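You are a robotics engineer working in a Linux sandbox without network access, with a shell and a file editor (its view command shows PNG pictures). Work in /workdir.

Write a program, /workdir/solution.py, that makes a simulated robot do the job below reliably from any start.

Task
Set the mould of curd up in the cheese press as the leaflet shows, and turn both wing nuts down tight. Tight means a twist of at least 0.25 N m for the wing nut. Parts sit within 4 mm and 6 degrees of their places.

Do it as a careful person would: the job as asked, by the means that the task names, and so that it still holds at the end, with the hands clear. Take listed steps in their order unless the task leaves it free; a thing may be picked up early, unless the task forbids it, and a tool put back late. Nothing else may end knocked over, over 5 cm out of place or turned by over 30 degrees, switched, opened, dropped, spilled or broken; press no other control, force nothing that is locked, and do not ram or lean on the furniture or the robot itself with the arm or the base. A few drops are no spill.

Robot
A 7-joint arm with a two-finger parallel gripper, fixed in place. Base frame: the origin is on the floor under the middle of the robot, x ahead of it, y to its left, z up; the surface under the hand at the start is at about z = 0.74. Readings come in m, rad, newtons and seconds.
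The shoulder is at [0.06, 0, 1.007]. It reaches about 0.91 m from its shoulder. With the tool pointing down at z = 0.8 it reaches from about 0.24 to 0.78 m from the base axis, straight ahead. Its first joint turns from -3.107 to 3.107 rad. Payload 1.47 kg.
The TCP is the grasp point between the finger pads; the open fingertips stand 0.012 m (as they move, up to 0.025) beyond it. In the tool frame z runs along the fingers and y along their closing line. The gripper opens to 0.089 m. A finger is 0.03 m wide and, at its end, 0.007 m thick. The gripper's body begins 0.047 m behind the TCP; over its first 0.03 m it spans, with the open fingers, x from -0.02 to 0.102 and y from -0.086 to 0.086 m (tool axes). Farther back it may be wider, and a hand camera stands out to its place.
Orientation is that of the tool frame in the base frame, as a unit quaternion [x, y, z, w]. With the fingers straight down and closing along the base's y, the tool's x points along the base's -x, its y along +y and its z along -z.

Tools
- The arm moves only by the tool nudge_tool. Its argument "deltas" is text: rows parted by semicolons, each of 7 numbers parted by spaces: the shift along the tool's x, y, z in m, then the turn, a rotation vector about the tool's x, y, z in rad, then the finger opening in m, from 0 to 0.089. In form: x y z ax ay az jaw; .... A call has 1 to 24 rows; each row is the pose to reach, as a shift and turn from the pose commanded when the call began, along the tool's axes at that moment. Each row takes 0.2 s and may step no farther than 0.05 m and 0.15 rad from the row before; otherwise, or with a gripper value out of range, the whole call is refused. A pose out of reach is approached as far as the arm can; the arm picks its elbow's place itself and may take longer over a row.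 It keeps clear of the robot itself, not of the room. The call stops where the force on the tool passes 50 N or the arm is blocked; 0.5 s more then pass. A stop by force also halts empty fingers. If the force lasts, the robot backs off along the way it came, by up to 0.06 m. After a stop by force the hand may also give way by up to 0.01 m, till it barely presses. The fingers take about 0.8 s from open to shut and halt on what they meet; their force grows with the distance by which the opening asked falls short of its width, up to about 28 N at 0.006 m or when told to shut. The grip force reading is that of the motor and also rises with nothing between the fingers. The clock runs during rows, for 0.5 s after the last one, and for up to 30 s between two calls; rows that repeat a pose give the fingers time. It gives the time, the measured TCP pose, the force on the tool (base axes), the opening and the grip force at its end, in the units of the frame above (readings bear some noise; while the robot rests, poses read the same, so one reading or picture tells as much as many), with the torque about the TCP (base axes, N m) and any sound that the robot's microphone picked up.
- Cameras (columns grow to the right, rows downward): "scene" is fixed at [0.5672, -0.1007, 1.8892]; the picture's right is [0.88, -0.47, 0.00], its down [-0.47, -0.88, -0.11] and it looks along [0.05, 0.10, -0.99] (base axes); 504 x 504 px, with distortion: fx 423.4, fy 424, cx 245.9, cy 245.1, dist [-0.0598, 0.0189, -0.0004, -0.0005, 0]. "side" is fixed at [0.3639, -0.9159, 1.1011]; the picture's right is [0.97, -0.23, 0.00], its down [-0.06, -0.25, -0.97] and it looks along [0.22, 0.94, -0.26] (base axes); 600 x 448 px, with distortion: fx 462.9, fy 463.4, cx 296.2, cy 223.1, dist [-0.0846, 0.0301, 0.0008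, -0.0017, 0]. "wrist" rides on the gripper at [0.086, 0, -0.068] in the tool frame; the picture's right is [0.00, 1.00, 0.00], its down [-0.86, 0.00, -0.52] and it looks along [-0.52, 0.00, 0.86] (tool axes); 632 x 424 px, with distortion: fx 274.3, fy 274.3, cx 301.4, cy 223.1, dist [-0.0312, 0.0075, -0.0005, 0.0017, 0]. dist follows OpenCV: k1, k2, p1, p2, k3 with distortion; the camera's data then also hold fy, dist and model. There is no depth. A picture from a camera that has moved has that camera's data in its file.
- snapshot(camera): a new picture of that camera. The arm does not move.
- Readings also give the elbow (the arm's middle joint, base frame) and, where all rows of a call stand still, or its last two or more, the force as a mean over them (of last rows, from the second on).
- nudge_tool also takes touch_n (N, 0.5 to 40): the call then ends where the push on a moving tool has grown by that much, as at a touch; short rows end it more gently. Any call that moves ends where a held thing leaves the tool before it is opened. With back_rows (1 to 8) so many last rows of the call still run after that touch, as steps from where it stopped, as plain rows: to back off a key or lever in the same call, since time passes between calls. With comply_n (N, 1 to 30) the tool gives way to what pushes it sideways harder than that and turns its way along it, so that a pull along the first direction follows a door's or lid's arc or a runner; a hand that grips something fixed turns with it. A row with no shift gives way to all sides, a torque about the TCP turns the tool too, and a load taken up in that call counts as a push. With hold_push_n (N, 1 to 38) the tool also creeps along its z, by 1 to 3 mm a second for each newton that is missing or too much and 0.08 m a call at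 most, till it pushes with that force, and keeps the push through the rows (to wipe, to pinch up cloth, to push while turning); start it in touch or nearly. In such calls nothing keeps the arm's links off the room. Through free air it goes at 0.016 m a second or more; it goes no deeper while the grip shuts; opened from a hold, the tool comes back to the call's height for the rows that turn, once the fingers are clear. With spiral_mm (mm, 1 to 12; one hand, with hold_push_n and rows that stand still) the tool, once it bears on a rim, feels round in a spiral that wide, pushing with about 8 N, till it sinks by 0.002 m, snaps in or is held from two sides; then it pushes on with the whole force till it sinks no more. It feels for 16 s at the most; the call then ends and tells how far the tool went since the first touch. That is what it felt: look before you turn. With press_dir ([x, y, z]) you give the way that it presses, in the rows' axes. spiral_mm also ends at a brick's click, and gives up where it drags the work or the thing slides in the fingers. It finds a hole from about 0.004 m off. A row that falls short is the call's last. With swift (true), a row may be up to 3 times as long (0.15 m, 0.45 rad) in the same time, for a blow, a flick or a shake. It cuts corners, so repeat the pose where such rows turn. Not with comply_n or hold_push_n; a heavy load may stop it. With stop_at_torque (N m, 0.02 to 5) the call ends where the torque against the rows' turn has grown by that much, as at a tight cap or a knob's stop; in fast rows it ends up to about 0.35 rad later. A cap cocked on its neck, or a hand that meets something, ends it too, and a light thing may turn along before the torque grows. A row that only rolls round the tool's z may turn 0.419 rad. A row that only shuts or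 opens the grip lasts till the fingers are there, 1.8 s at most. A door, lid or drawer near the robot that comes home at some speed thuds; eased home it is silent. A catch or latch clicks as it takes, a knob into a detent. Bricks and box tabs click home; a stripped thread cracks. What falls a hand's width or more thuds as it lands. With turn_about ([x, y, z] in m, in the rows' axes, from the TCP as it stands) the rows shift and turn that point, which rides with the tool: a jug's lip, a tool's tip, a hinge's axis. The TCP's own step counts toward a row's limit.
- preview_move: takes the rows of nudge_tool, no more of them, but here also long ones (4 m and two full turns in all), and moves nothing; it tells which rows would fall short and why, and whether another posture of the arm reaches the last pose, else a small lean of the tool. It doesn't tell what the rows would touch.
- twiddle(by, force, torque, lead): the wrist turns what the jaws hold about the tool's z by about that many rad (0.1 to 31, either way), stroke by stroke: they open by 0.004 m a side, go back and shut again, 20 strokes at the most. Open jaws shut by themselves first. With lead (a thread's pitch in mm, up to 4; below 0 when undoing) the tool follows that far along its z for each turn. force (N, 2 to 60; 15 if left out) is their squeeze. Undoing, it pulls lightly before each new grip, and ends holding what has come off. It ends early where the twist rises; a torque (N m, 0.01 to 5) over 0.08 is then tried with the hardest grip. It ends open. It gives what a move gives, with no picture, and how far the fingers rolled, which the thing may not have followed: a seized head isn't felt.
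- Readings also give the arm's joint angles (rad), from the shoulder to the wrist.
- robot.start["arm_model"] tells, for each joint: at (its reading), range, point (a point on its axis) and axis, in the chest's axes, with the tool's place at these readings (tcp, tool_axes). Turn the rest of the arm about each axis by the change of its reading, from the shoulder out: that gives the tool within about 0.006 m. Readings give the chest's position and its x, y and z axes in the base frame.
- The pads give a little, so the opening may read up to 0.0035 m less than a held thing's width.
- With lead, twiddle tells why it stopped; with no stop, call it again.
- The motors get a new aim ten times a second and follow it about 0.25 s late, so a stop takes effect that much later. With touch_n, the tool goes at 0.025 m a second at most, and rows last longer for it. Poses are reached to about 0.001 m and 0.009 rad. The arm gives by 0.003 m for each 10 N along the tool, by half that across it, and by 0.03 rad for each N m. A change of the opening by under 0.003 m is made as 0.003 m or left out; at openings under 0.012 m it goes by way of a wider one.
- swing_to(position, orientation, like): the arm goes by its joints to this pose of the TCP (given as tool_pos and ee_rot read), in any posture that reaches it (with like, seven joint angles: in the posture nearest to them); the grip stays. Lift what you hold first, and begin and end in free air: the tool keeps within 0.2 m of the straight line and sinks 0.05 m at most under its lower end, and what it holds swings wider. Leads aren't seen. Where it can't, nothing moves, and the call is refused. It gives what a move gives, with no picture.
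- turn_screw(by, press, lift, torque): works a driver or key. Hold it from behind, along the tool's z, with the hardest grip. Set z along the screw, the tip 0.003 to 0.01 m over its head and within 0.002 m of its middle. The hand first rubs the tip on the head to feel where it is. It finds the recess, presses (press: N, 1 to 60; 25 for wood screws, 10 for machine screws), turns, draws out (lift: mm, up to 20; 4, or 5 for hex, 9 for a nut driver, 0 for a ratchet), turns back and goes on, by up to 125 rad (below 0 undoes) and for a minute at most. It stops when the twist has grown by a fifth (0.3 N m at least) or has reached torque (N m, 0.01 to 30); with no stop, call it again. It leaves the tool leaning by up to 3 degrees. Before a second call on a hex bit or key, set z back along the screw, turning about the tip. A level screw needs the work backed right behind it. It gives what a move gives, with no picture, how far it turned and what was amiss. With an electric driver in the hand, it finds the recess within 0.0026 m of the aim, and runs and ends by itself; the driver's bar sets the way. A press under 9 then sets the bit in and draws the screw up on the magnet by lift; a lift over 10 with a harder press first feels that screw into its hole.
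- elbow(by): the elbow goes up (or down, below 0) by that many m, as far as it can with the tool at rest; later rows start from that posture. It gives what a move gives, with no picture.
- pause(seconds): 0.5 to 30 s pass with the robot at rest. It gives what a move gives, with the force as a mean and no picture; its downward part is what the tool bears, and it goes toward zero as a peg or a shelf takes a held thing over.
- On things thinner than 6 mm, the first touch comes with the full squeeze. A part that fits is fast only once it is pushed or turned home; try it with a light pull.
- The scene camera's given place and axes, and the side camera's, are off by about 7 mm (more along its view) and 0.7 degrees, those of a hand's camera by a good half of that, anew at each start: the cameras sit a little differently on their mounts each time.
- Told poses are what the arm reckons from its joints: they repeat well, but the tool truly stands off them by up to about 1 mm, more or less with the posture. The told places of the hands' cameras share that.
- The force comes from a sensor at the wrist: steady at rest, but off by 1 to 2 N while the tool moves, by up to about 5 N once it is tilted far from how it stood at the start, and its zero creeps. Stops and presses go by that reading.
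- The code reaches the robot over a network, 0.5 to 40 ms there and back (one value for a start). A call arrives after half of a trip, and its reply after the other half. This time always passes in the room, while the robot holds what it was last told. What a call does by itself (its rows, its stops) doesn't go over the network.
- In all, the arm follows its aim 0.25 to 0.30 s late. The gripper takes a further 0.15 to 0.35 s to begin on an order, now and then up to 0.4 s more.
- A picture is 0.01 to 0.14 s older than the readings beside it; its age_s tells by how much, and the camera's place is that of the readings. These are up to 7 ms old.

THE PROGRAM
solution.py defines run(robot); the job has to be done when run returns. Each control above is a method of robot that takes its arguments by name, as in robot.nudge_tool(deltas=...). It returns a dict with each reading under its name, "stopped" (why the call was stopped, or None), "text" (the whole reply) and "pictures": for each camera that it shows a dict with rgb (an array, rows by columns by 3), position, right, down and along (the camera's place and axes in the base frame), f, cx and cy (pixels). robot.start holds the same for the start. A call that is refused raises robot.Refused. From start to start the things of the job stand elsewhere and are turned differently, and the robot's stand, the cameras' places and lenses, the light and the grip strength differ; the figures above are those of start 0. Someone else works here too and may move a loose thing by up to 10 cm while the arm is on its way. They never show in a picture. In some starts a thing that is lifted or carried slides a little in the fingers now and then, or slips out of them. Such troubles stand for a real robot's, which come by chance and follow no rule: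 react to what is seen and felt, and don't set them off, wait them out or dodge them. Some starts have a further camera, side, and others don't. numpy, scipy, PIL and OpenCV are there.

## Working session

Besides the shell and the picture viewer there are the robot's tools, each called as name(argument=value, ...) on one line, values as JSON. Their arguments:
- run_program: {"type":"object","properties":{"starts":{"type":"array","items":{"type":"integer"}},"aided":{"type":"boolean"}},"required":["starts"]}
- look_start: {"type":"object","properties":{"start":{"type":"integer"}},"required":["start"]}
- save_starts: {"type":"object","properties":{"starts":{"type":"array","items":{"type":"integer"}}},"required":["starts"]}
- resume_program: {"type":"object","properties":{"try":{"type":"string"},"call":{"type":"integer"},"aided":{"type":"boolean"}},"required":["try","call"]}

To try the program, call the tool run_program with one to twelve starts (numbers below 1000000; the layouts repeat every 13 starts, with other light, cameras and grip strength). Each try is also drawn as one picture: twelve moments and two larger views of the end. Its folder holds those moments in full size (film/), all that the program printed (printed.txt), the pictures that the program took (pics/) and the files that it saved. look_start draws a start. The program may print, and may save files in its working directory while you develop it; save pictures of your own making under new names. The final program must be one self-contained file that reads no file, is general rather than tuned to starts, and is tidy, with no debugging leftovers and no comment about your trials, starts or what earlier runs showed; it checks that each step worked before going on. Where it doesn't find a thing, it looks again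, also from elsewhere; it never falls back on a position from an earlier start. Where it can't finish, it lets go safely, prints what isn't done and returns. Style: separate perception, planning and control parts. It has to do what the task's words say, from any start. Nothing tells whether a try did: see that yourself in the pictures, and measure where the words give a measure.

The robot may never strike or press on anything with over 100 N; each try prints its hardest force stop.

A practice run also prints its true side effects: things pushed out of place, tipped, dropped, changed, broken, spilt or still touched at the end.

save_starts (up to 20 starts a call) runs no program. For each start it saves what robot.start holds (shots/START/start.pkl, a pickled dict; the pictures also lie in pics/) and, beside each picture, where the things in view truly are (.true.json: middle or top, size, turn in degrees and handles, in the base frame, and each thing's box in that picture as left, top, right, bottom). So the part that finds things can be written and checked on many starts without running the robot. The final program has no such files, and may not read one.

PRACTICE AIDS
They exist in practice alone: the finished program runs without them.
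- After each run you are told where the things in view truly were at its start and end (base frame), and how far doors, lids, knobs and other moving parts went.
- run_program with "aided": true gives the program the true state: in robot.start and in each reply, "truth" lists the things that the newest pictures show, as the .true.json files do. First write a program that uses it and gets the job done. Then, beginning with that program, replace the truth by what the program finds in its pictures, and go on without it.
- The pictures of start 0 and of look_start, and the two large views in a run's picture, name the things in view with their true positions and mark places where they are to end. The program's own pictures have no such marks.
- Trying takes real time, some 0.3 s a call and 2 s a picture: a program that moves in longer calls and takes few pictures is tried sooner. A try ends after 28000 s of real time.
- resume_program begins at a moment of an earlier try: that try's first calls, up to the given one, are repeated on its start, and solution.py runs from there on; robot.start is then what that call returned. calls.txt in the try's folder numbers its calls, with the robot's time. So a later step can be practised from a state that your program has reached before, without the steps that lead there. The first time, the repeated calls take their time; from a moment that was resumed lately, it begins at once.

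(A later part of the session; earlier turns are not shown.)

View /workdir/view/a.png

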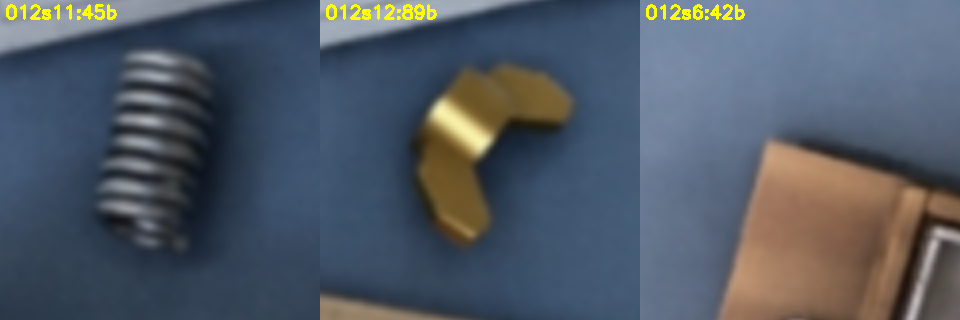

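```bash
cd /workdir/dev && wc -l src/*.py && cat build.sh
```

```text
# Notes (dev)
Leaflet order: base; cup in recess; tray on plinth (spout over cup); mould between lugs; follower; block over knob; bar; 2 springs; bar; 2 washers; 2 wing nuts.
Robot = xArm7 + xArm gripper. j7 dead zone when camera points toward the robot (j7=+-pi); j4 stretch at 0.40; j6=0 wrist singular.
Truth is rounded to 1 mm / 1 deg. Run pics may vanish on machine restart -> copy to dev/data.
  147 src/10_geometry.py
  255 src/20_models.py
   84 src/30_perception.py
  198 src/35_eye.py
   93 src/36_scene.py
   67 src/40_planning.py
  213 src/42_steps.py
   99 src/50_arm.py
  320 src/60_skills.py
   46 src/70_job.py
 1522 total
#!/bin/bash
# build.sh [extra files...]: concatenates src into ../solution.py and sol.py
cd /workdir/dev; cat src/*.py > sol.py; cat src/*.py "$@" > ../solution.py
```

```bash
cd /workdir/dev && cat src/10_geometry.py src/20_models.py
```

```text
"""Sets a mould of curd up in a cheese press and turns its two wing nuts down tight.

The file has five parts: geometry, models of the things, perception (wrist camera),
planning (reach, clearance, grasps, paths) and control (moves, skills, the job).
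Lengths are in metres, angles in radians, poses are 4 x 4 matrices.
"""
from dataclasses import dataclass
from functools import lru_cache
from itertools import product

import cv2
import numpy as np
from scipy.spatial.transform import Rotation

MM = 0.001
DEG = np.pi / 180
UP = np.array([0.0, 0.0, 1.0])


# ======================================================================================
# Geometry
# ======================================================================================

def pose(shift=(0, 0, 0), turn=(0, 0, 0)):
    """The pose with this position and this rotation vector."""
    matrix = np.eye(4)
    matrix[:3, :3] = cv2.Rodrigues(np.asarray(turn, float))[0]
    matrix[:3, 3] = shift
    return matrix


def inverse(matrix):
    result = np.eye(4)
    result[:3, :3] = matrix[:3, :3].T
    result[:3, 3] = -matrix[:3, :3].T @ matrix[:3, 3]
    return result


def apply(matrix, points):
    return np.asarray(points, float) @ matrix[:3, :3].T + matrix[:3, 3]


def moved(matrix, shift=(0, 0, 0), turn=(0, 0, 0)):
    """The pose shifted, and turned about its own origin, along the outer axes."""
    result = pose(turn=turn) @ matrix
    result[:3, 3] = matrix[:3, 3] + shift
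    return result


def raised(matrix, height):
    return moved(matrix, height * UP)


def turn_of(matrix):
    return Rotation.from_matrix(matrix[:3, :3]).as_rotvec()


def yaw_of(matrix):
    return np.arctan2(matrix[1, 0], matrix[0, 0])


def wrap(angle, period=2 * np.pi):
    return (angle + period / 2) % period - period / 2


def length(vectors):
    return np.linalg.norm(vectors, axis=-1)


def unit(vectors):
    return vectors / np.maximum(length(vectors), 1e-12)[..., None]


def heading(angle):
    return np.stack([np.cos(angle), np.sin(angle), np.zeros_like(angle)], axis=-1)


def spaced(low, high, step):
    return np.linspace(low, high, max(2, int(np.ceil(abs(high - low) / step)) + 1))


def _slab(start, way, low, high):
    """Where lines start + t * way enter and leave the range low..high."""
    way = np.where(np.abs(way) < 1e-9, 1e-9, way)
    first, second = (low - start) / way, (high - start) / way
    return np.minimum(first, second), np.maximum(first, second)


class Box:
    """A solid box, given by its ranges along x, y and z."""

    def __init__(self, x, y, z):
        self.low, self.high = np.sort(np.array([x, y, z], float)).T

    def distance(self, points):
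        beyond = np.maximum(self.low - points, points - self.high)
        return length(np.maximum(beyond, 0)) + np.minimum(beyond.max(axis=-1), 0)

    def crossed(self, points, eye):
        """The length of each line from a point to the eye that lies in the solid."""
        enter, leave = _slab(points, eye - points, self.low, self.high)
        share = np.minimum(leave.min(axis=1), 1) - np.maximum(enter.max(axis=1), 0)
        return np.maximum(share, 0) * length(eye - points)

    def skin(self, step):
        grid = np.array(list(product(*(spaced(a, b, step) for a, b in zip(self.low, self.high)))))
        return grid[self.distance(grid) > -1e-6]


class Tube:
    """An upright cylinder, with a bore if inner is given."""

    def __init__(self, outer, z, inner=0.0, at=(0, 0)):
        self.outer, self.inner, self.z, self.at = outer, inner, z, np.array(at, float)

    def distance(self, points):
        radius = length(points[:, :2] - self.at)
        across = radius - self.outer
        if self.inner:
            across = np.maximum(across, self.inner - radius)
        along = np.maximum(self.z[0] - points[:, 2], points[:, 2] - self.z[1])
        outside = np.hypot(np.maximum(across, 0), np.maximum(along, 0))
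        return outside + np.minimum(np.maximum(across, along), 0)

    def crossed(self, points, eye):
        """The length of each line from a point to the eye that lies in the solid."""
        way, start = eye - points, points[:, :2] - self.at
        enter, leave = np.clip(_slab(points[:, 2], way[:, 2], *self.z), 0, 1)
        square = np.maximum((way[:, :2] ** 2).sum(axis=1), 1e-12)
        middle = -(start * way[:, :2]).sum(axis=1) / square

        def within(radius):
            half = middle ** 2 - ((start ** 2).sum(axis=1) - radius ** 2) / square
            half = np.sqrt(np.maximum(half, 0))
            share = np.minimum(leave, middle + half) - np.maximum(enter, middle - half)
            return np.maximum(share, 0)

        return (within(self.outer) - within(self.inner)) * length(way)

    def skin(self, step):
        circles = [radius * heading(spaced(0, 2 * np.pi, step / max(radius, MM))[1:])
                   for radius in spaced(self.inner, self.outer, step)]
        disc = np.vstack(circles) + [*self.at, 0]
        grid = np.vstack([disc + z * UP for z in spaced(*self.z, step)])
        return grid[self.distance(grid) > -1e-6]


# ======================================================================================
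# Models of the things and of the hand
# ======================================================================================
# An edge is a table with one row per sample: its point, its tangent, the way out of the
# face that it bounds, and a tint. The tint weighs red, green and blue so that the sum
# falls on the way out; with ANY, every change of colour counts.

ANY = (0, 0, 0)
WOOD = (1.0, 0, -0.6)
WHITE = (0.3, 0.3, 0.4)
PALE = (0.9, 0.3, -0.3)
GREEN = (-0.4, 1.3, -0.6)
BRASS = (1.0, 0.3, -1.6)
BLUE = (-1.3, -0.2, 0.7)
NOT_BLUE = (1.3, 0.2, -0.7)
DARK = (-0.3, -0.3, -0.4)
EDGE_STEP = 2 * MM


def ring(radius, z, tint, at=(0, 0), hole=False):
    count = int(np.clip(2 * np.pi * radius / EDGE_STEP, 28, 90))
    out = heading(np.linspace(0, 2 * np.pi, count, endpoint=False))
    return np.hstack([radius * out + [*at, z], np.cross(UP, out), -out if hole else out,
                      np.tile(tint, (count, 1))])


def line(start, end, out, tint):
    start, way = np.array(start, float), np.subtract(end, start)
    count = int(np.clip(length(way) / EDGE_STEP, 2, 36))
    points = start + np.outer((np.arange(count) + 0.75) / (count + 0.5), way)
    return np.hstack([points, np.tile([*unit(way), *out, *tint], (count, 1))])


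def border(corners, z, tint):
    """Level lines through the corners; the face lies to their left."""
    points = np.array([[x, y, z] for x, y in corners])
    return np.vstack([line(a, b, np.cross(unit(b - a), UP), tint)
                      for a, b in zip(points, points[1:])])


def rectangle(x, y, z, tint):
    return border([(x[0], y[0]), (x[1], y[0]), (x[1], y[1]), (x[0], y[1]), (x[0], y[0])], z, tint)


def flanks(tube, tint, eye):
    """The two lines along which a cylinder's side turns away from the eye."""
    way = eye[:2] - tube.at
    spread = np.arccos(min(1.0, tube.outer / max(length(way), MM)))
    lines = []
    for out in heading(np.arctan2(way[1], way[0]) + np.array([spread, -spread])):
        foot = tube.outer * out + [*tube.at, 0]
        lines.append(line(foot + tube.z[0] * UP, foot + tube.z[1] * UP, out, tint))
    return np.vstack(lines) if spread > 0.5 else np.empty((0, 12))


def both(half):
    return -half, half


@dataclass(eq=False)
class Shape:
    """A kind of thing, with its origin under its middle."""
    name: str
    solids: list
    outline: list = ()          # level edges that are seen from above, to find it by
    details: list = ()          # further edges, to measure it by
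    sides: list = ()            # (tube, tint) of cylinders whose flanks are seen
    period: float = 0.0         # the turn after which it looks the same; 0 if it is round

    def __post_init__(self):
        self.skin = np.vstack([solid.skin(7 * MM) for solid in self.solids])
        self.radius = length(self.skin[:, :2]).max()
        self.height = self.skin[:, 2].max()
        self.bounds = Box(*zip(self.skin.min(axis=0), self.skin.max(axis=0)))

    def edges(self, eye):
        return np.vstack([*self.outline, *self.details,
                          *(flanks(tube, tint, eye) for tube, tint in self.sides)])

    def distance(self, points):
        return np.min([solid.distance(points) for solid in self.solids], axis=0)

    def hides(self, points, eye):
        if not self.bounds.crossed(points, eye).any():
            return np.zeros(len(points), bool)
        return sum(solid.crossed(points, eye) for solid in self.solids) > 1.2 * MM


# The press has its origin on the table midway between its rods, x along their line and
# y toward its back.
ROD_X, ROD_RADIUS, ROD_TOP = 0.082, 0.005, 0.247
PLATE_TOP, RECESS_Y, RECESS_FLOOR = 0.0215, -0.088, 0.0155
PLINTH_TOP, PLINTH_RIM = 0.052, 0.056
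TRAY_FLOOR = 0.004
FOLLOWER_DISC = 0.012


def _press():
    plate = both(0.108), (-0.122, 0.062)
    x, y = 0.0635, 0.0595
    rods = [Tube(ROD_RADIUS, (PLATE_TOP, ROD_TOP), at=(at, 0)) for at in both(ROD_X)]
    return Shape(
        "press", [Box(*plate, (0, PLATE_TOP)), Box(both(x), both(y), (PLATE_TOP, PLINTH_TOP)), *rods],
        outline=[rectangle(*plate, PLATE_TOP, WOOD),
                 ring(0.0235, PLATE_TOP, WOOD, (0, RECESS_Y), hole=True),
                 border([(x, -y), (x, y), (-x, y), (-x, -y)], PLINTH_RIM, WOOD)],
        details=[rectangle(*plate, 0, WOOD), *(ring(0.0041, ROD_TOP, ANY, rod.at) for rod in rods)],
        sides=[(Tube(0.0046, (0.19, ROD_TOP - 2 * MM), at=rod.at), ANY) for rod in rods],
        period=2 * np.pi)


def _leaflet():
    half, depth, top = 0.21, 0.14, 0.265
    steps = [Box(both(half), (depth * k / 10, depth * (k + 1) / 10), (top * k / 10, top * (k + 1) / 10))
             for k in range(10)]
    slopes = [line((x, 0, 0), (x, depth / 2, top / 2), (np.sign(x), 0, 0), PALE) for x in both(half)]
    foot = border([(-half, 0), (half, 0)], MM, PALE)
    return Shape("leaflet", steps, outline=[foot, *slopes], period=2 * np.pi)


def _board():
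    face, top = (both(0.115), both(0.045)), 0.008
    return Shape("peg board", [Box(*face, (0, top))], outline=[rectangle(*face, top, WOOD)],
                 period=np.pi)


def _cup():
    wall = Tube(0.0222, (0, 0.033), 0.0205)
    return Shape("whey cup", [wall], outline=[ring(0.0205, 0.033, NOT_BLUE)],
                 details=[ring(0.022, 0.001, BLUE)], sides=[(wall, BLUE)])


def _tray():
    x, y, top, spout, lip = 0.056, 0.052, 0.0176, 0.012, -0.078
    corners = [(spout, lip), (spout, -y), (x, -y), (x, y), (-x, y), (-x, -y), (-spout, -y),
               (-spout, lip)]
    walls = [Box((side * x, side * (x - 3 * MM)), both(y), (0, top)) for side in (-1, 1)]
    walls += [Box(both(x), (side * y, side * (y - 3 * MM)), (0, top)) for side in (-1, 1)]
    return Shape("whey tray", [Box(both(x), both(y), (0, TRAY_FLOOR)), *walls,
                               Box(both(spout), (lip, -y), (0, top))],
                 outline=[border(corners, top, PALE)], period=2 * np.pi)


def _mould():
    wall = Tube(0.041, (0, 0.072), 0.0385)
    return Shape("mould", [wall, Tube(0.0385, (0, 0.03))], outline=[ring(0.0411, 0.072, PALE)],
                 details=[ring(0.0385, 0.072, WHITE, hole=True), ring(0.0408, 0.002, ANY)],
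                 sides=[(wall, ANY)])


def _follower():
    knob = Tube(0.009, (FOLLOWER_DISC, 0.033))
    return Shape("follower", [Tube(0.037, (0, FOLLOWER_DISC)), knob, Tube(0.007, (0.033, 0.036))],
                 outline=[ring(0.0368, FOLLOWER_DISC, GREEN)],
                 details=[ring(0.0069, 0.036, ANY), ring(0.0368, 0.002, GREEN)], sides=[(knob, ANY)])


def _block():
    wall = Tube(0.025, (0, 0.048), 0.0115)
    return Shape("pusher block", [wall],
                 outline=[ring(0.025, 0.048, WOOD), ring(0.0095, 0.046, WOOD, hole=True)],
                 details=[ring(0.025, 0, WOOD)], sides=[(wall, WOOD)])


def _bar():
    face, top = (both(0.102), both(0.017)), 0.016
    holes = [ring(0.0058, top, WOOD, (x, 0), hole=True) for x in both(ROD_X)]
    return Shape("press bar", [Box(*face, (0, top))], outline=[rectangle(*face, top, WOOD), *holes],
                 details=[rectangle(*face, 0, WOOD)], period=np.pi)


def _spring():
    coil = Tube(0.0112, (0, 0.037), 0.0084)
    return Shape("spring", [coil, Tube(0.0097, (0.039, 0.04), 0.009)],
                 outline=[ring(0.0104, 0.0384, WHITE), ring(0.0084, 0.0384, WHITE, hole=True)],
                 sides=[(coil, ANY)])


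def _washer():
    return Shape("washer", [Tube(0.015, (0, 0.008), 0.0068)],
                 outline=[ring(0.0151, 0.008, WHITE), ring(0.0053, 0.007, WHITE, hole=True)])


def _nut():
    hub, half = Tube(0.0105, (0, 0.0147), 0.0055), 0.00225
    corners = [(0.0105, 0.0147), (0.0173, 0.026), (0.0235, 0.026), (0.026, 0.022)]
    rise, crest, fall = ([line((end * a[0], side * half, a[1]), (end * b[0], side * half, b[1]),
                               (0, side, 0), tint) for end, side in product((-1, 1), (-1, 1))]
                         for a, b, tint in zip(corners, corners[1:], (ANY, BRASS, ANY)))
    wings = [Box((end * near, end * far), both(half), z) for end in (-1, 1)
             for near, far, z in [(0.0105, 0.0173, (0.003, 0.0147)), (0.0173, 0.026, (0.008, 0.022)),
                                  (0.0173, 0.0235, (0.022, 0.026))]]
    return Shape("wing nut", [hub, *wings],
                 outline=[ring(0.0105, 0.0147, BRASS), ring(0.0055, 0.0147, WOOD, hole=True), *crest],
                 details=rise + fall, sides=[(hub, ANY)], period=np.pi)


PRESS, LEAFLET, BOARD = _press(), _leaflet(), _board()
CUP, TRAY, MOULD, FOLLOWER, BLOCK = _cup(), _tray(), _mould(), _follower(), _block()
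BAR, SPRING, WASHER, NUT = _bar(), _spring(), _washer(), _nut()


WIDE_OPEN, PAD_HALF = 0.089, 0.016


def finger_swing(gap):
    """How far out and how far forward a finger's outer joint stands at this opening."""
    out = gap / 2 - 0.009
    return out + 0.035, np.sqrt(0.055 ** 2 - out ** 2) - 0.091


def finger_reach(gap):
    """How far the fingertips stand beyond the TCP."""
    return finger_swing(gap)[1] + 0.061


PALM = [Box(both(0.023), both(0.053), (-0.075, -0.047)),
        Box(both(0.031), both(0.053), (-0.11, -0.075)),
        Box(both(0.038), both(0.051), (-0.18, -0.11)),
        Box((-0.059, -0.03), both(0.017), (-0.127, -0.082))]
CAMERA = [Box((0.078, 0.113), both(0.014), (-0.1, -0.062)),
          Box((0.03, 0.085), both(0.006), (-0.135, -0.092))]


@lru_cache(maxsize=None)
def _hand_shapes(millimetres):
    half = millimetres * MM / 2
    out, forward = finger_swing(2 * half)
    tip = finger_reach(2 * half)
    fingers, rims = [], []
    for side in (-1, 1):
        pad, back, shank = side * (half + np.array([-0.0005, 0.007, 0.0081]))
        end = tip - 0.0021
        rims += [line((-0.0131, pad, end - 0.03), (-0.0131, pad, end - 0.003), (-1, 0, 0), DARK),
                 line((-0.012, pad, end), (0.012, pad, end), UP, DARK),
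                 line((0.016, back, end - 0.013), (0.016, back, end - MM), (0, side, 0), DARK),
                 line((0.016, shank, end - 0.033), (0.016, shank, end - 0.02), (0, side, 0), DARK)]
        fingers += [
            Box(both(0.016), (side * half, side * (half + 0.007)), (tip - 0.015, tip)),
            Box(both(0.016), (side * half, side * (half + 0.013)), (tip - 0.058, tip - 0.015)),
            Box(both(0.016), (side * half, side * out), (forward, tip - 0.04)),
            Box(both(0.007), (side * 0.04, side * (out + 0.022)), (forward - 0.03, forward + 0.008))]
    return Shape("fingers", fingers + PALM[:1], details=rims), Shape("hand", fingers + PALM + CAMERA)


def finger_shape(gap):
    """The fingers and their knuckles, in the tool's frame."""
    return _hand_shapes(round(gap / MM))[0]


def hand_shape(gap):
    """The fingers with the palm and the camera, in the tool's frame."""
    return _hand_shapes(round(gap / MM))[1]
```

```bash
cd /workdir/dev && cat src/30_perception.py src/35_eye.py
```

```text
# ======================================================================================
# Perception
# ======================================================================================

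class Picture:
    """A picture, with its lens and the pose that the robot told for its camera."""

    def __init__(self, data, tool=None, gap=0.0):
        self.rgb = cv2.GaussianBlur(np.asarray(data["rgb"], np.float32), (0, 0), 0.7)
        self.focal = np.array([data["f"], data.get("fy", data["f"])])
        self.centre = np.array([data["cx"], data["cy"]])
        self.distortion = np.array(data.get("dist", np.zeros(5)), float)
        axes = np.column_stack([data["right"], data["down"], data["along"]])
        self.told = pose(data["position"], Rotation.from_matrix(axes).as_rotvec())
        self.tool, self.gap = tool, gap

    def project(self, points):
        """The pixels of points that are given in the camera's frame."""
        depth = np.maximum(points[..., 2], MM)
        x, y = np.clip(points[..., 0] / depth, -3, 3), np.clip(points[..., 1] / depth, -3, 3)
        k1, k2, p1, p2, k3 = self.distortion
        r2 = x * x + y * y
        radial = 1 + r2 * (k1 + r2 * (k2 + r2 * k3))
        bent = np.stack([x * radial + 2 * p1 * x * y + p2 * (r2 + 2 * x * x),
                         y * radial + 2 * p2 * x * y + p1 * (r2 + 2 * y * y)], axis=-1)
        return bent * self.focal + self.centre

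    def holds(self, pixels):
        return np.all((pixels > 3) & (pixels < np.array(self.rgb.shape[1::-1]) - 4), axis=-1)

    def shows(self, points, screens):
        """Which points are in view and behind none of the screens, all in the camera's frame."""
        seen = (points[:, 2] > 0.02) & self.holds(self.project(points))
        for screen in screens:
            back = inverse(screen.pose)
            seen[seen] = ~screen.shape.hides(apply(back, points[seen]), back[:3, 3])
        return seen

    def colours(self, pixels):
        return cv2.remap(self.rgb, pixels.astype(np.float32), None, cv2.INTER_LINEAR,
                         borderMode=cv2.BORDER_REPLICATE)


class EdgeMatch:
    """The picture's edges that lie next to a model's edges, within so many pixels."""
    LEAST_CONTRAST = 0.022
    AMPLE_CONTRAST = 0.12

    def __init__(self, picture, edges, to_camera, reach):
        self.picture, self.points = picture, edges[:, :3]
        pixels, ahead, outside = (picture.project(apply(to_camera, self.points + 0.2 * MM * way))
                                  for way in (0, edges[:, 3:6], edges[:, 6:9]))
        tangent = unit(ahead - pixels)
        normal = tangent[:, ::-1] * [1, -1]
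        normal[((outside - pixels) * normal).sum(axis=1) < 0] *= -1

        steps = np.arange(-reach - 1, reach + 1.01, 0.5)
        scan = pixels[:, None] + steps[:, None] * normal[:, None]
        profile = np.mean([picture.colours(scan + side * tangent[:, None])
                           for side in (-1, 0, 1)], axis=0)
        fall = profile[:, :-2] - profile[:, 2:]
        tint = edges[:, None, 9:]
        contrast = np.where(tint.any(axis=2), (fall * tint).sum(axis=2), 0.6 * length(fall))
        contrast /= profile.mean(axis=(1, 2))[:, None] + 40

        before, here, after = contrast[:, :-2], contrast[:, 1:-1], contrast[:, 2:]
        steps = steps[2:-2]
        peak = (here >= before) & (here > after) & (here > self.LEAST_CONTRAST)
        merit = peak * np.tanh(here / self.AMPLE_CONTRAST) * np.exp(-0.7 * (steps / reach) ** 2)
        best = np.arange(len(pixels)), merit.argmax(axis=1)
        bend = np.minimum(before[best] - 2 * here[best] + after[best], -1e-9)
        offset = steps[best[1]] + np.clip(0.25 * (before[best] - after[best]) / bend, -0.5, 0.5)

        self.weight = peak[best] * np.sqrt(np.tanh(np.abs(here[best]) / self.AMPLE_CONTRAST))
        self.normal, self.found = normal, pixels + offset[:, None] * normal

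    def misses(self, to_camera):
        pixels = self.picture.project(apply(to_camera, self.points))
        return ((pixels - self.found) * self.normal).sum(axis=1)

    def agrees(self, to_camera):
        return (self.weight > 0) & (np.abs(self.misses(to_camera)) < 1.0)


@dataclass(eq=False)
class Thing:
    shape: Shape
    pose: np.ndarray

    @property
    def place(self):
        return self.pose[:3, 3]

    def distance(self, points):
        return self.shape.distance(apply(inverse(self.pose), points))

    def overlaps(self, other):
        """Whether the two would have to stand in one another."""
        apart = length(self.place[:2] - other.place[:2])
        if apart > self.shape.radius + other.shape.radius:
            return False
        inside = other.distance(apply(self.pose, self.shape.skin + 2 * MM * UP)) < 0
        return inside.mean() > 0.05 or length(self.place - other.place) < 0.02 and self.shape is other.shape


@dataclass
class Sight:
    """A model in a picture. Given the unknowns, where() gives its pose in the camera's frame."""
    picture: Picture
    shape: Shape
    where: object
    screens: list = ()          # things, in the camera's frame, that may stand before it

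    def match(self, unknowns, reach):
        to_camera = self.where(unknowns)
        edges = self.shape.edges(inverse(to_camera)[:3, 3])
        seen = self.picture.shows(apply(to_camera, edges[:, :3]),
                                  [Thing(self.shape, to_camera), *self.screens])
        return EdgeMatch(self.picture, edges[seen], to_camera, reach) if seen.sum() > 7 else None


def adjust(sights, spread, reaches, start=None):
    """The unknowns that lay the models on the pictures' edges, and the share that then agrees.

    Each unknown is expected within its spread of zero. The search narrows through the reaches.
    """
    spread = np.asarray(spread, float)
    unknowns = np.zeros(len(spread)) if start is None else np.array(start, float)
    free = np.flatnonzero(spread)
    probes = 1e-6 * np.eye(len(spread))[free]
    for reach in reaches:
        pairs = [(sight, match) for sight in sights if (match := sight.match(unknowns, reach))]
        if not pairs:
            return unknowns, 0.0

        def misses(values):
            return np.concatenate([match.misses(sight.where(values)) for sight, match in pairs])

        trust = np.concatenate([match.weight for _, match in pairs])
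        miss = misses(unknowns)
        slopes = np.array([misses(unknowns + probe) - miss for probe in probes]).T * 1e6
        step = np.zeros(len(free))
        for _ in range(5):
            weight = trust ** 2 / (1 + ((miss + slopes @ step) / (0.25 * reach)) ** 2)
            pull = spread[free] ** -2.0
            step = -np.linalg.solve((slopes.T * weight) @ slopes + np.diag(pull),
                                    (slopes.T * weight) @ miss + pull * unknowns[free])
        unknowns[free] += step
    agrees = np.concatenate([match.agrees(sight.where(unknowns)) for sight, match in pairs])
    return unknowns, float(agrees.sum() / max(len(agrees), 40))


def on_level(shape):
    """How far a thing that stands on a level top may be off a rough pose."""
    return [0.01, 0.01, 0, 0, 0, 0.2 if shape.period else 0]


class Eye:
    """Finds and measures things in the wrist camera's pictures."""

    def __init__(self):
        self.correction = np.eye(4)     # the true camera in the frame of the told one

    def camera(self, picture):
        return picture.told @ self.correction

    def _screens(self, picture, things):
        back = inverse(self.camera(picture))
        things = [*things, Thing(finger_shape(picture.gap), picture.tool)]
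        return [Thing(thing.shape, back @ thing.pose) for thing in things]

    def exposed(self, thing, picture, others):
        """The share of a thing's outline that the picture should show."""
        points = apply(inverse(self.camera(picture)) @ thing.pose, np.vstack(thing.shape.outline)[:, :3])
        return picture.shows(points, self._screens(picture, others)).mean()

    def measure(self, shape, rough, pictures, others=(), spread=None, reaches=(5, 3, 2)):
        """The pose of a thing near a rough one, and the share of its edges that were seen."""
        def sight(picture):
            back = inverse(self.camera(picture))
            return Sight(picture, shape, lambda x: back @ moved(rough, x[:3], x[3:]),
                         self._screens(picture, others))

        change, share = adjust([sight(picture) for picture in pictures],
                               on_level(shape) if spread is None else spread, reaches)
        return moved(rough, change[:3], change[3:]), share

    def align_on_fingers(self, pictures):
        """Finds roughly where the camera sits on the hand from the open fingers."""
        sights = [self._finger_sight(picture) for picture in pictures]
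        tries = [adjust(sights, [0.01] * 3 + [0] * 3, (16, 10, 5, 3, 2), [x, y, 0, 0, 0, 0])
                 for x, y in product((-0.005, 0, 0.005), repeat=2)]
        self.correction = pose(max(tries, key=lambda found: found[1])[0][:3])

    def _finger_sight(self, picture):
        tool = inverse(self.camera(picture)) @ picture.tool
        return Sight(picture, finger_shape(picture.gap), lambda x: inverse(pose(x[:3], x[3:6])) @ tool)

    def calibrate(self, press, pictures):
        """Finds the camera's mount and the press together, from pictures taken all round it."""
        def sight(picture):
            back = inverse(self.camera(picture))
            return Sight(picture, PRESS,
                         lambda x: inverse(pose(x[:3], x[3:6])) @ back @ moved(press, x[6:9], x[9] * UP),
                         self._screens(picture, ()))

        sights = [*map(sight, pictures), *map(self._finger_sight, pictures)]
        change, share = adjust(sights, [0.003] * 3 + [0.01] * 3 + [0.01] * 3 + [0.1], (7, 5, 3, 2, 2))
        self.correction = self.correction @ pose(change[:3], change[3:6])
        return moved(press, change[6:9], change[9] * UP), share

    def paleness(self, points, pictures):
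        """The share of those points in view that look white or light grey."""
        pale = []
        for picture in pictures:
            pixels = picture.project(apply(inverse(self.camera(picture)), points))
            colours = picture.colours(pixels[None])[0][picture.holds(pixels)]
            pale += list(colours.min(axis=1) > np.maximum(0.75 * colours.max(axis=1), 70))
        return sum(pale) / max(len(pale), 1)

    def _slopes(self, picture, grid, z, tint):
        """How a tint falls along x and y, softly capped, in the picture laid on a level plane."""
        points = apply(inverse(self.camera(picture)), grid + z * UP)
        pixels = picture.project(points)
        colours = picture.colours(pixels)
        plain = cv2.GaussianBlur(colours @ np.float32(tint), (0, 0), 0.8)
        light = cv2.GaussianBlur(colours.mean(axis=2), (0, 0), 2) + 40
        along_y, along_x = np.gradient(-plain)
        scale = (picture.holds(pixels) & (points[..., 2] > 0.02)) / (np.hypot(along_x, along_y) + 0.05 * light)
        return np.float32(along_x * scale), np.float32(along_y * scale)

    def propose(self, shape, picture, centre, radius, count):
        """Level poses around the centre, at its height, where the shape's outline fits best."""
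        cell = float(np.clip(shape.radius / 25, 1.0 * MM, 5 * MM))
        margin = int(shape.radius / cell) + 2
        span = np.arange(-int(radius / cell) - margin, int(radius / cell) + margin + 1) * cell
        grid = np.stack([*np.meshgrid(span, span), np.zeros((len(span),) * 2)], axis=-1) + centre
        outline = np.vstack(shape.outline)
        outline = outline[::max(1, len(outline) // 45)]
        planes = [(round(row[2], 4), tuple(row[9:])) for row in outline]
        slopes = {plane: self._slopes(picture, grid, *plane) for plane in set(planes)}

        size = len(span) - 2 * margin
        best, best_yaw = np.full((size, size), -np.inf, np.float32), np.zeros((size, size))
        for yaw in np.arange(0, shape.period or 1e-3, 1.6 * cell / shape.radius):
            turn = pose(turn=yaw * UP)
            cells = np.rint(apply(turn, outline[:, :3])[:, :2] / cell).astype(int) + margin
            score = np.zeros((size, size), np.float32)
            for (x, y), out, plane in zip(cells, apply(turn, outline[:, 6:9]), planes):
                for slope, share in zip(slopes[plane], out):
                    cv2.scaleAdd(slope[y:y + size, x:x + size], share, score, score)
            best_yaw[score > best] = yaw
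            np.maximum(best, score, out=best)

        poses = []
        for _ in range(count):
            y, x = np.unravel_index(best.argmax(), best.shape)
            if best[y, x] < 0.15 * len(outline):
                break
            poses.append(pose(grid[y + margin, x + margin], best_yaw[y, x] * UP))
            cv2.circle(best, (int(x), int(y)), 6, -1.0, -1)
        return poses

    def search(self, shape, pictures, centre, radius, others=(), count=4):
        """Where such a thing may stand within the radius: (pose, share) pairs, best first."""
        found = [self.measure(shape, rough, pictures, others) for picture in pictures
                 for rough in self.propose(shape, picture, centre, radius, count)]
        return sorted(found, key=lambda pair: -pair[1])

    def in_hand(self, shape, hold, picture, others=()):
        """The pose of a held thing in the tool's frame, and the share of its edges seen."""
        tool = inverse(self.camera(picture)) @ picture.tool
        pads = pose((0, 0, finger_reach(picture.gap) - 0.008))

        def slid(change):
            return pads @ pose(change[:3], change[3:]) @ inverse(pads) @ hold

        sight = Sight(picture, shape, lambda x: tool @ slid(x), self._screens(picture, others))
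        change, share = adjust([sight], [0.004, 0.0003, 0.004, 0.003, 0.1, 0.01], (12, 8, 5, 3, 2))
        return slid(change), share
```

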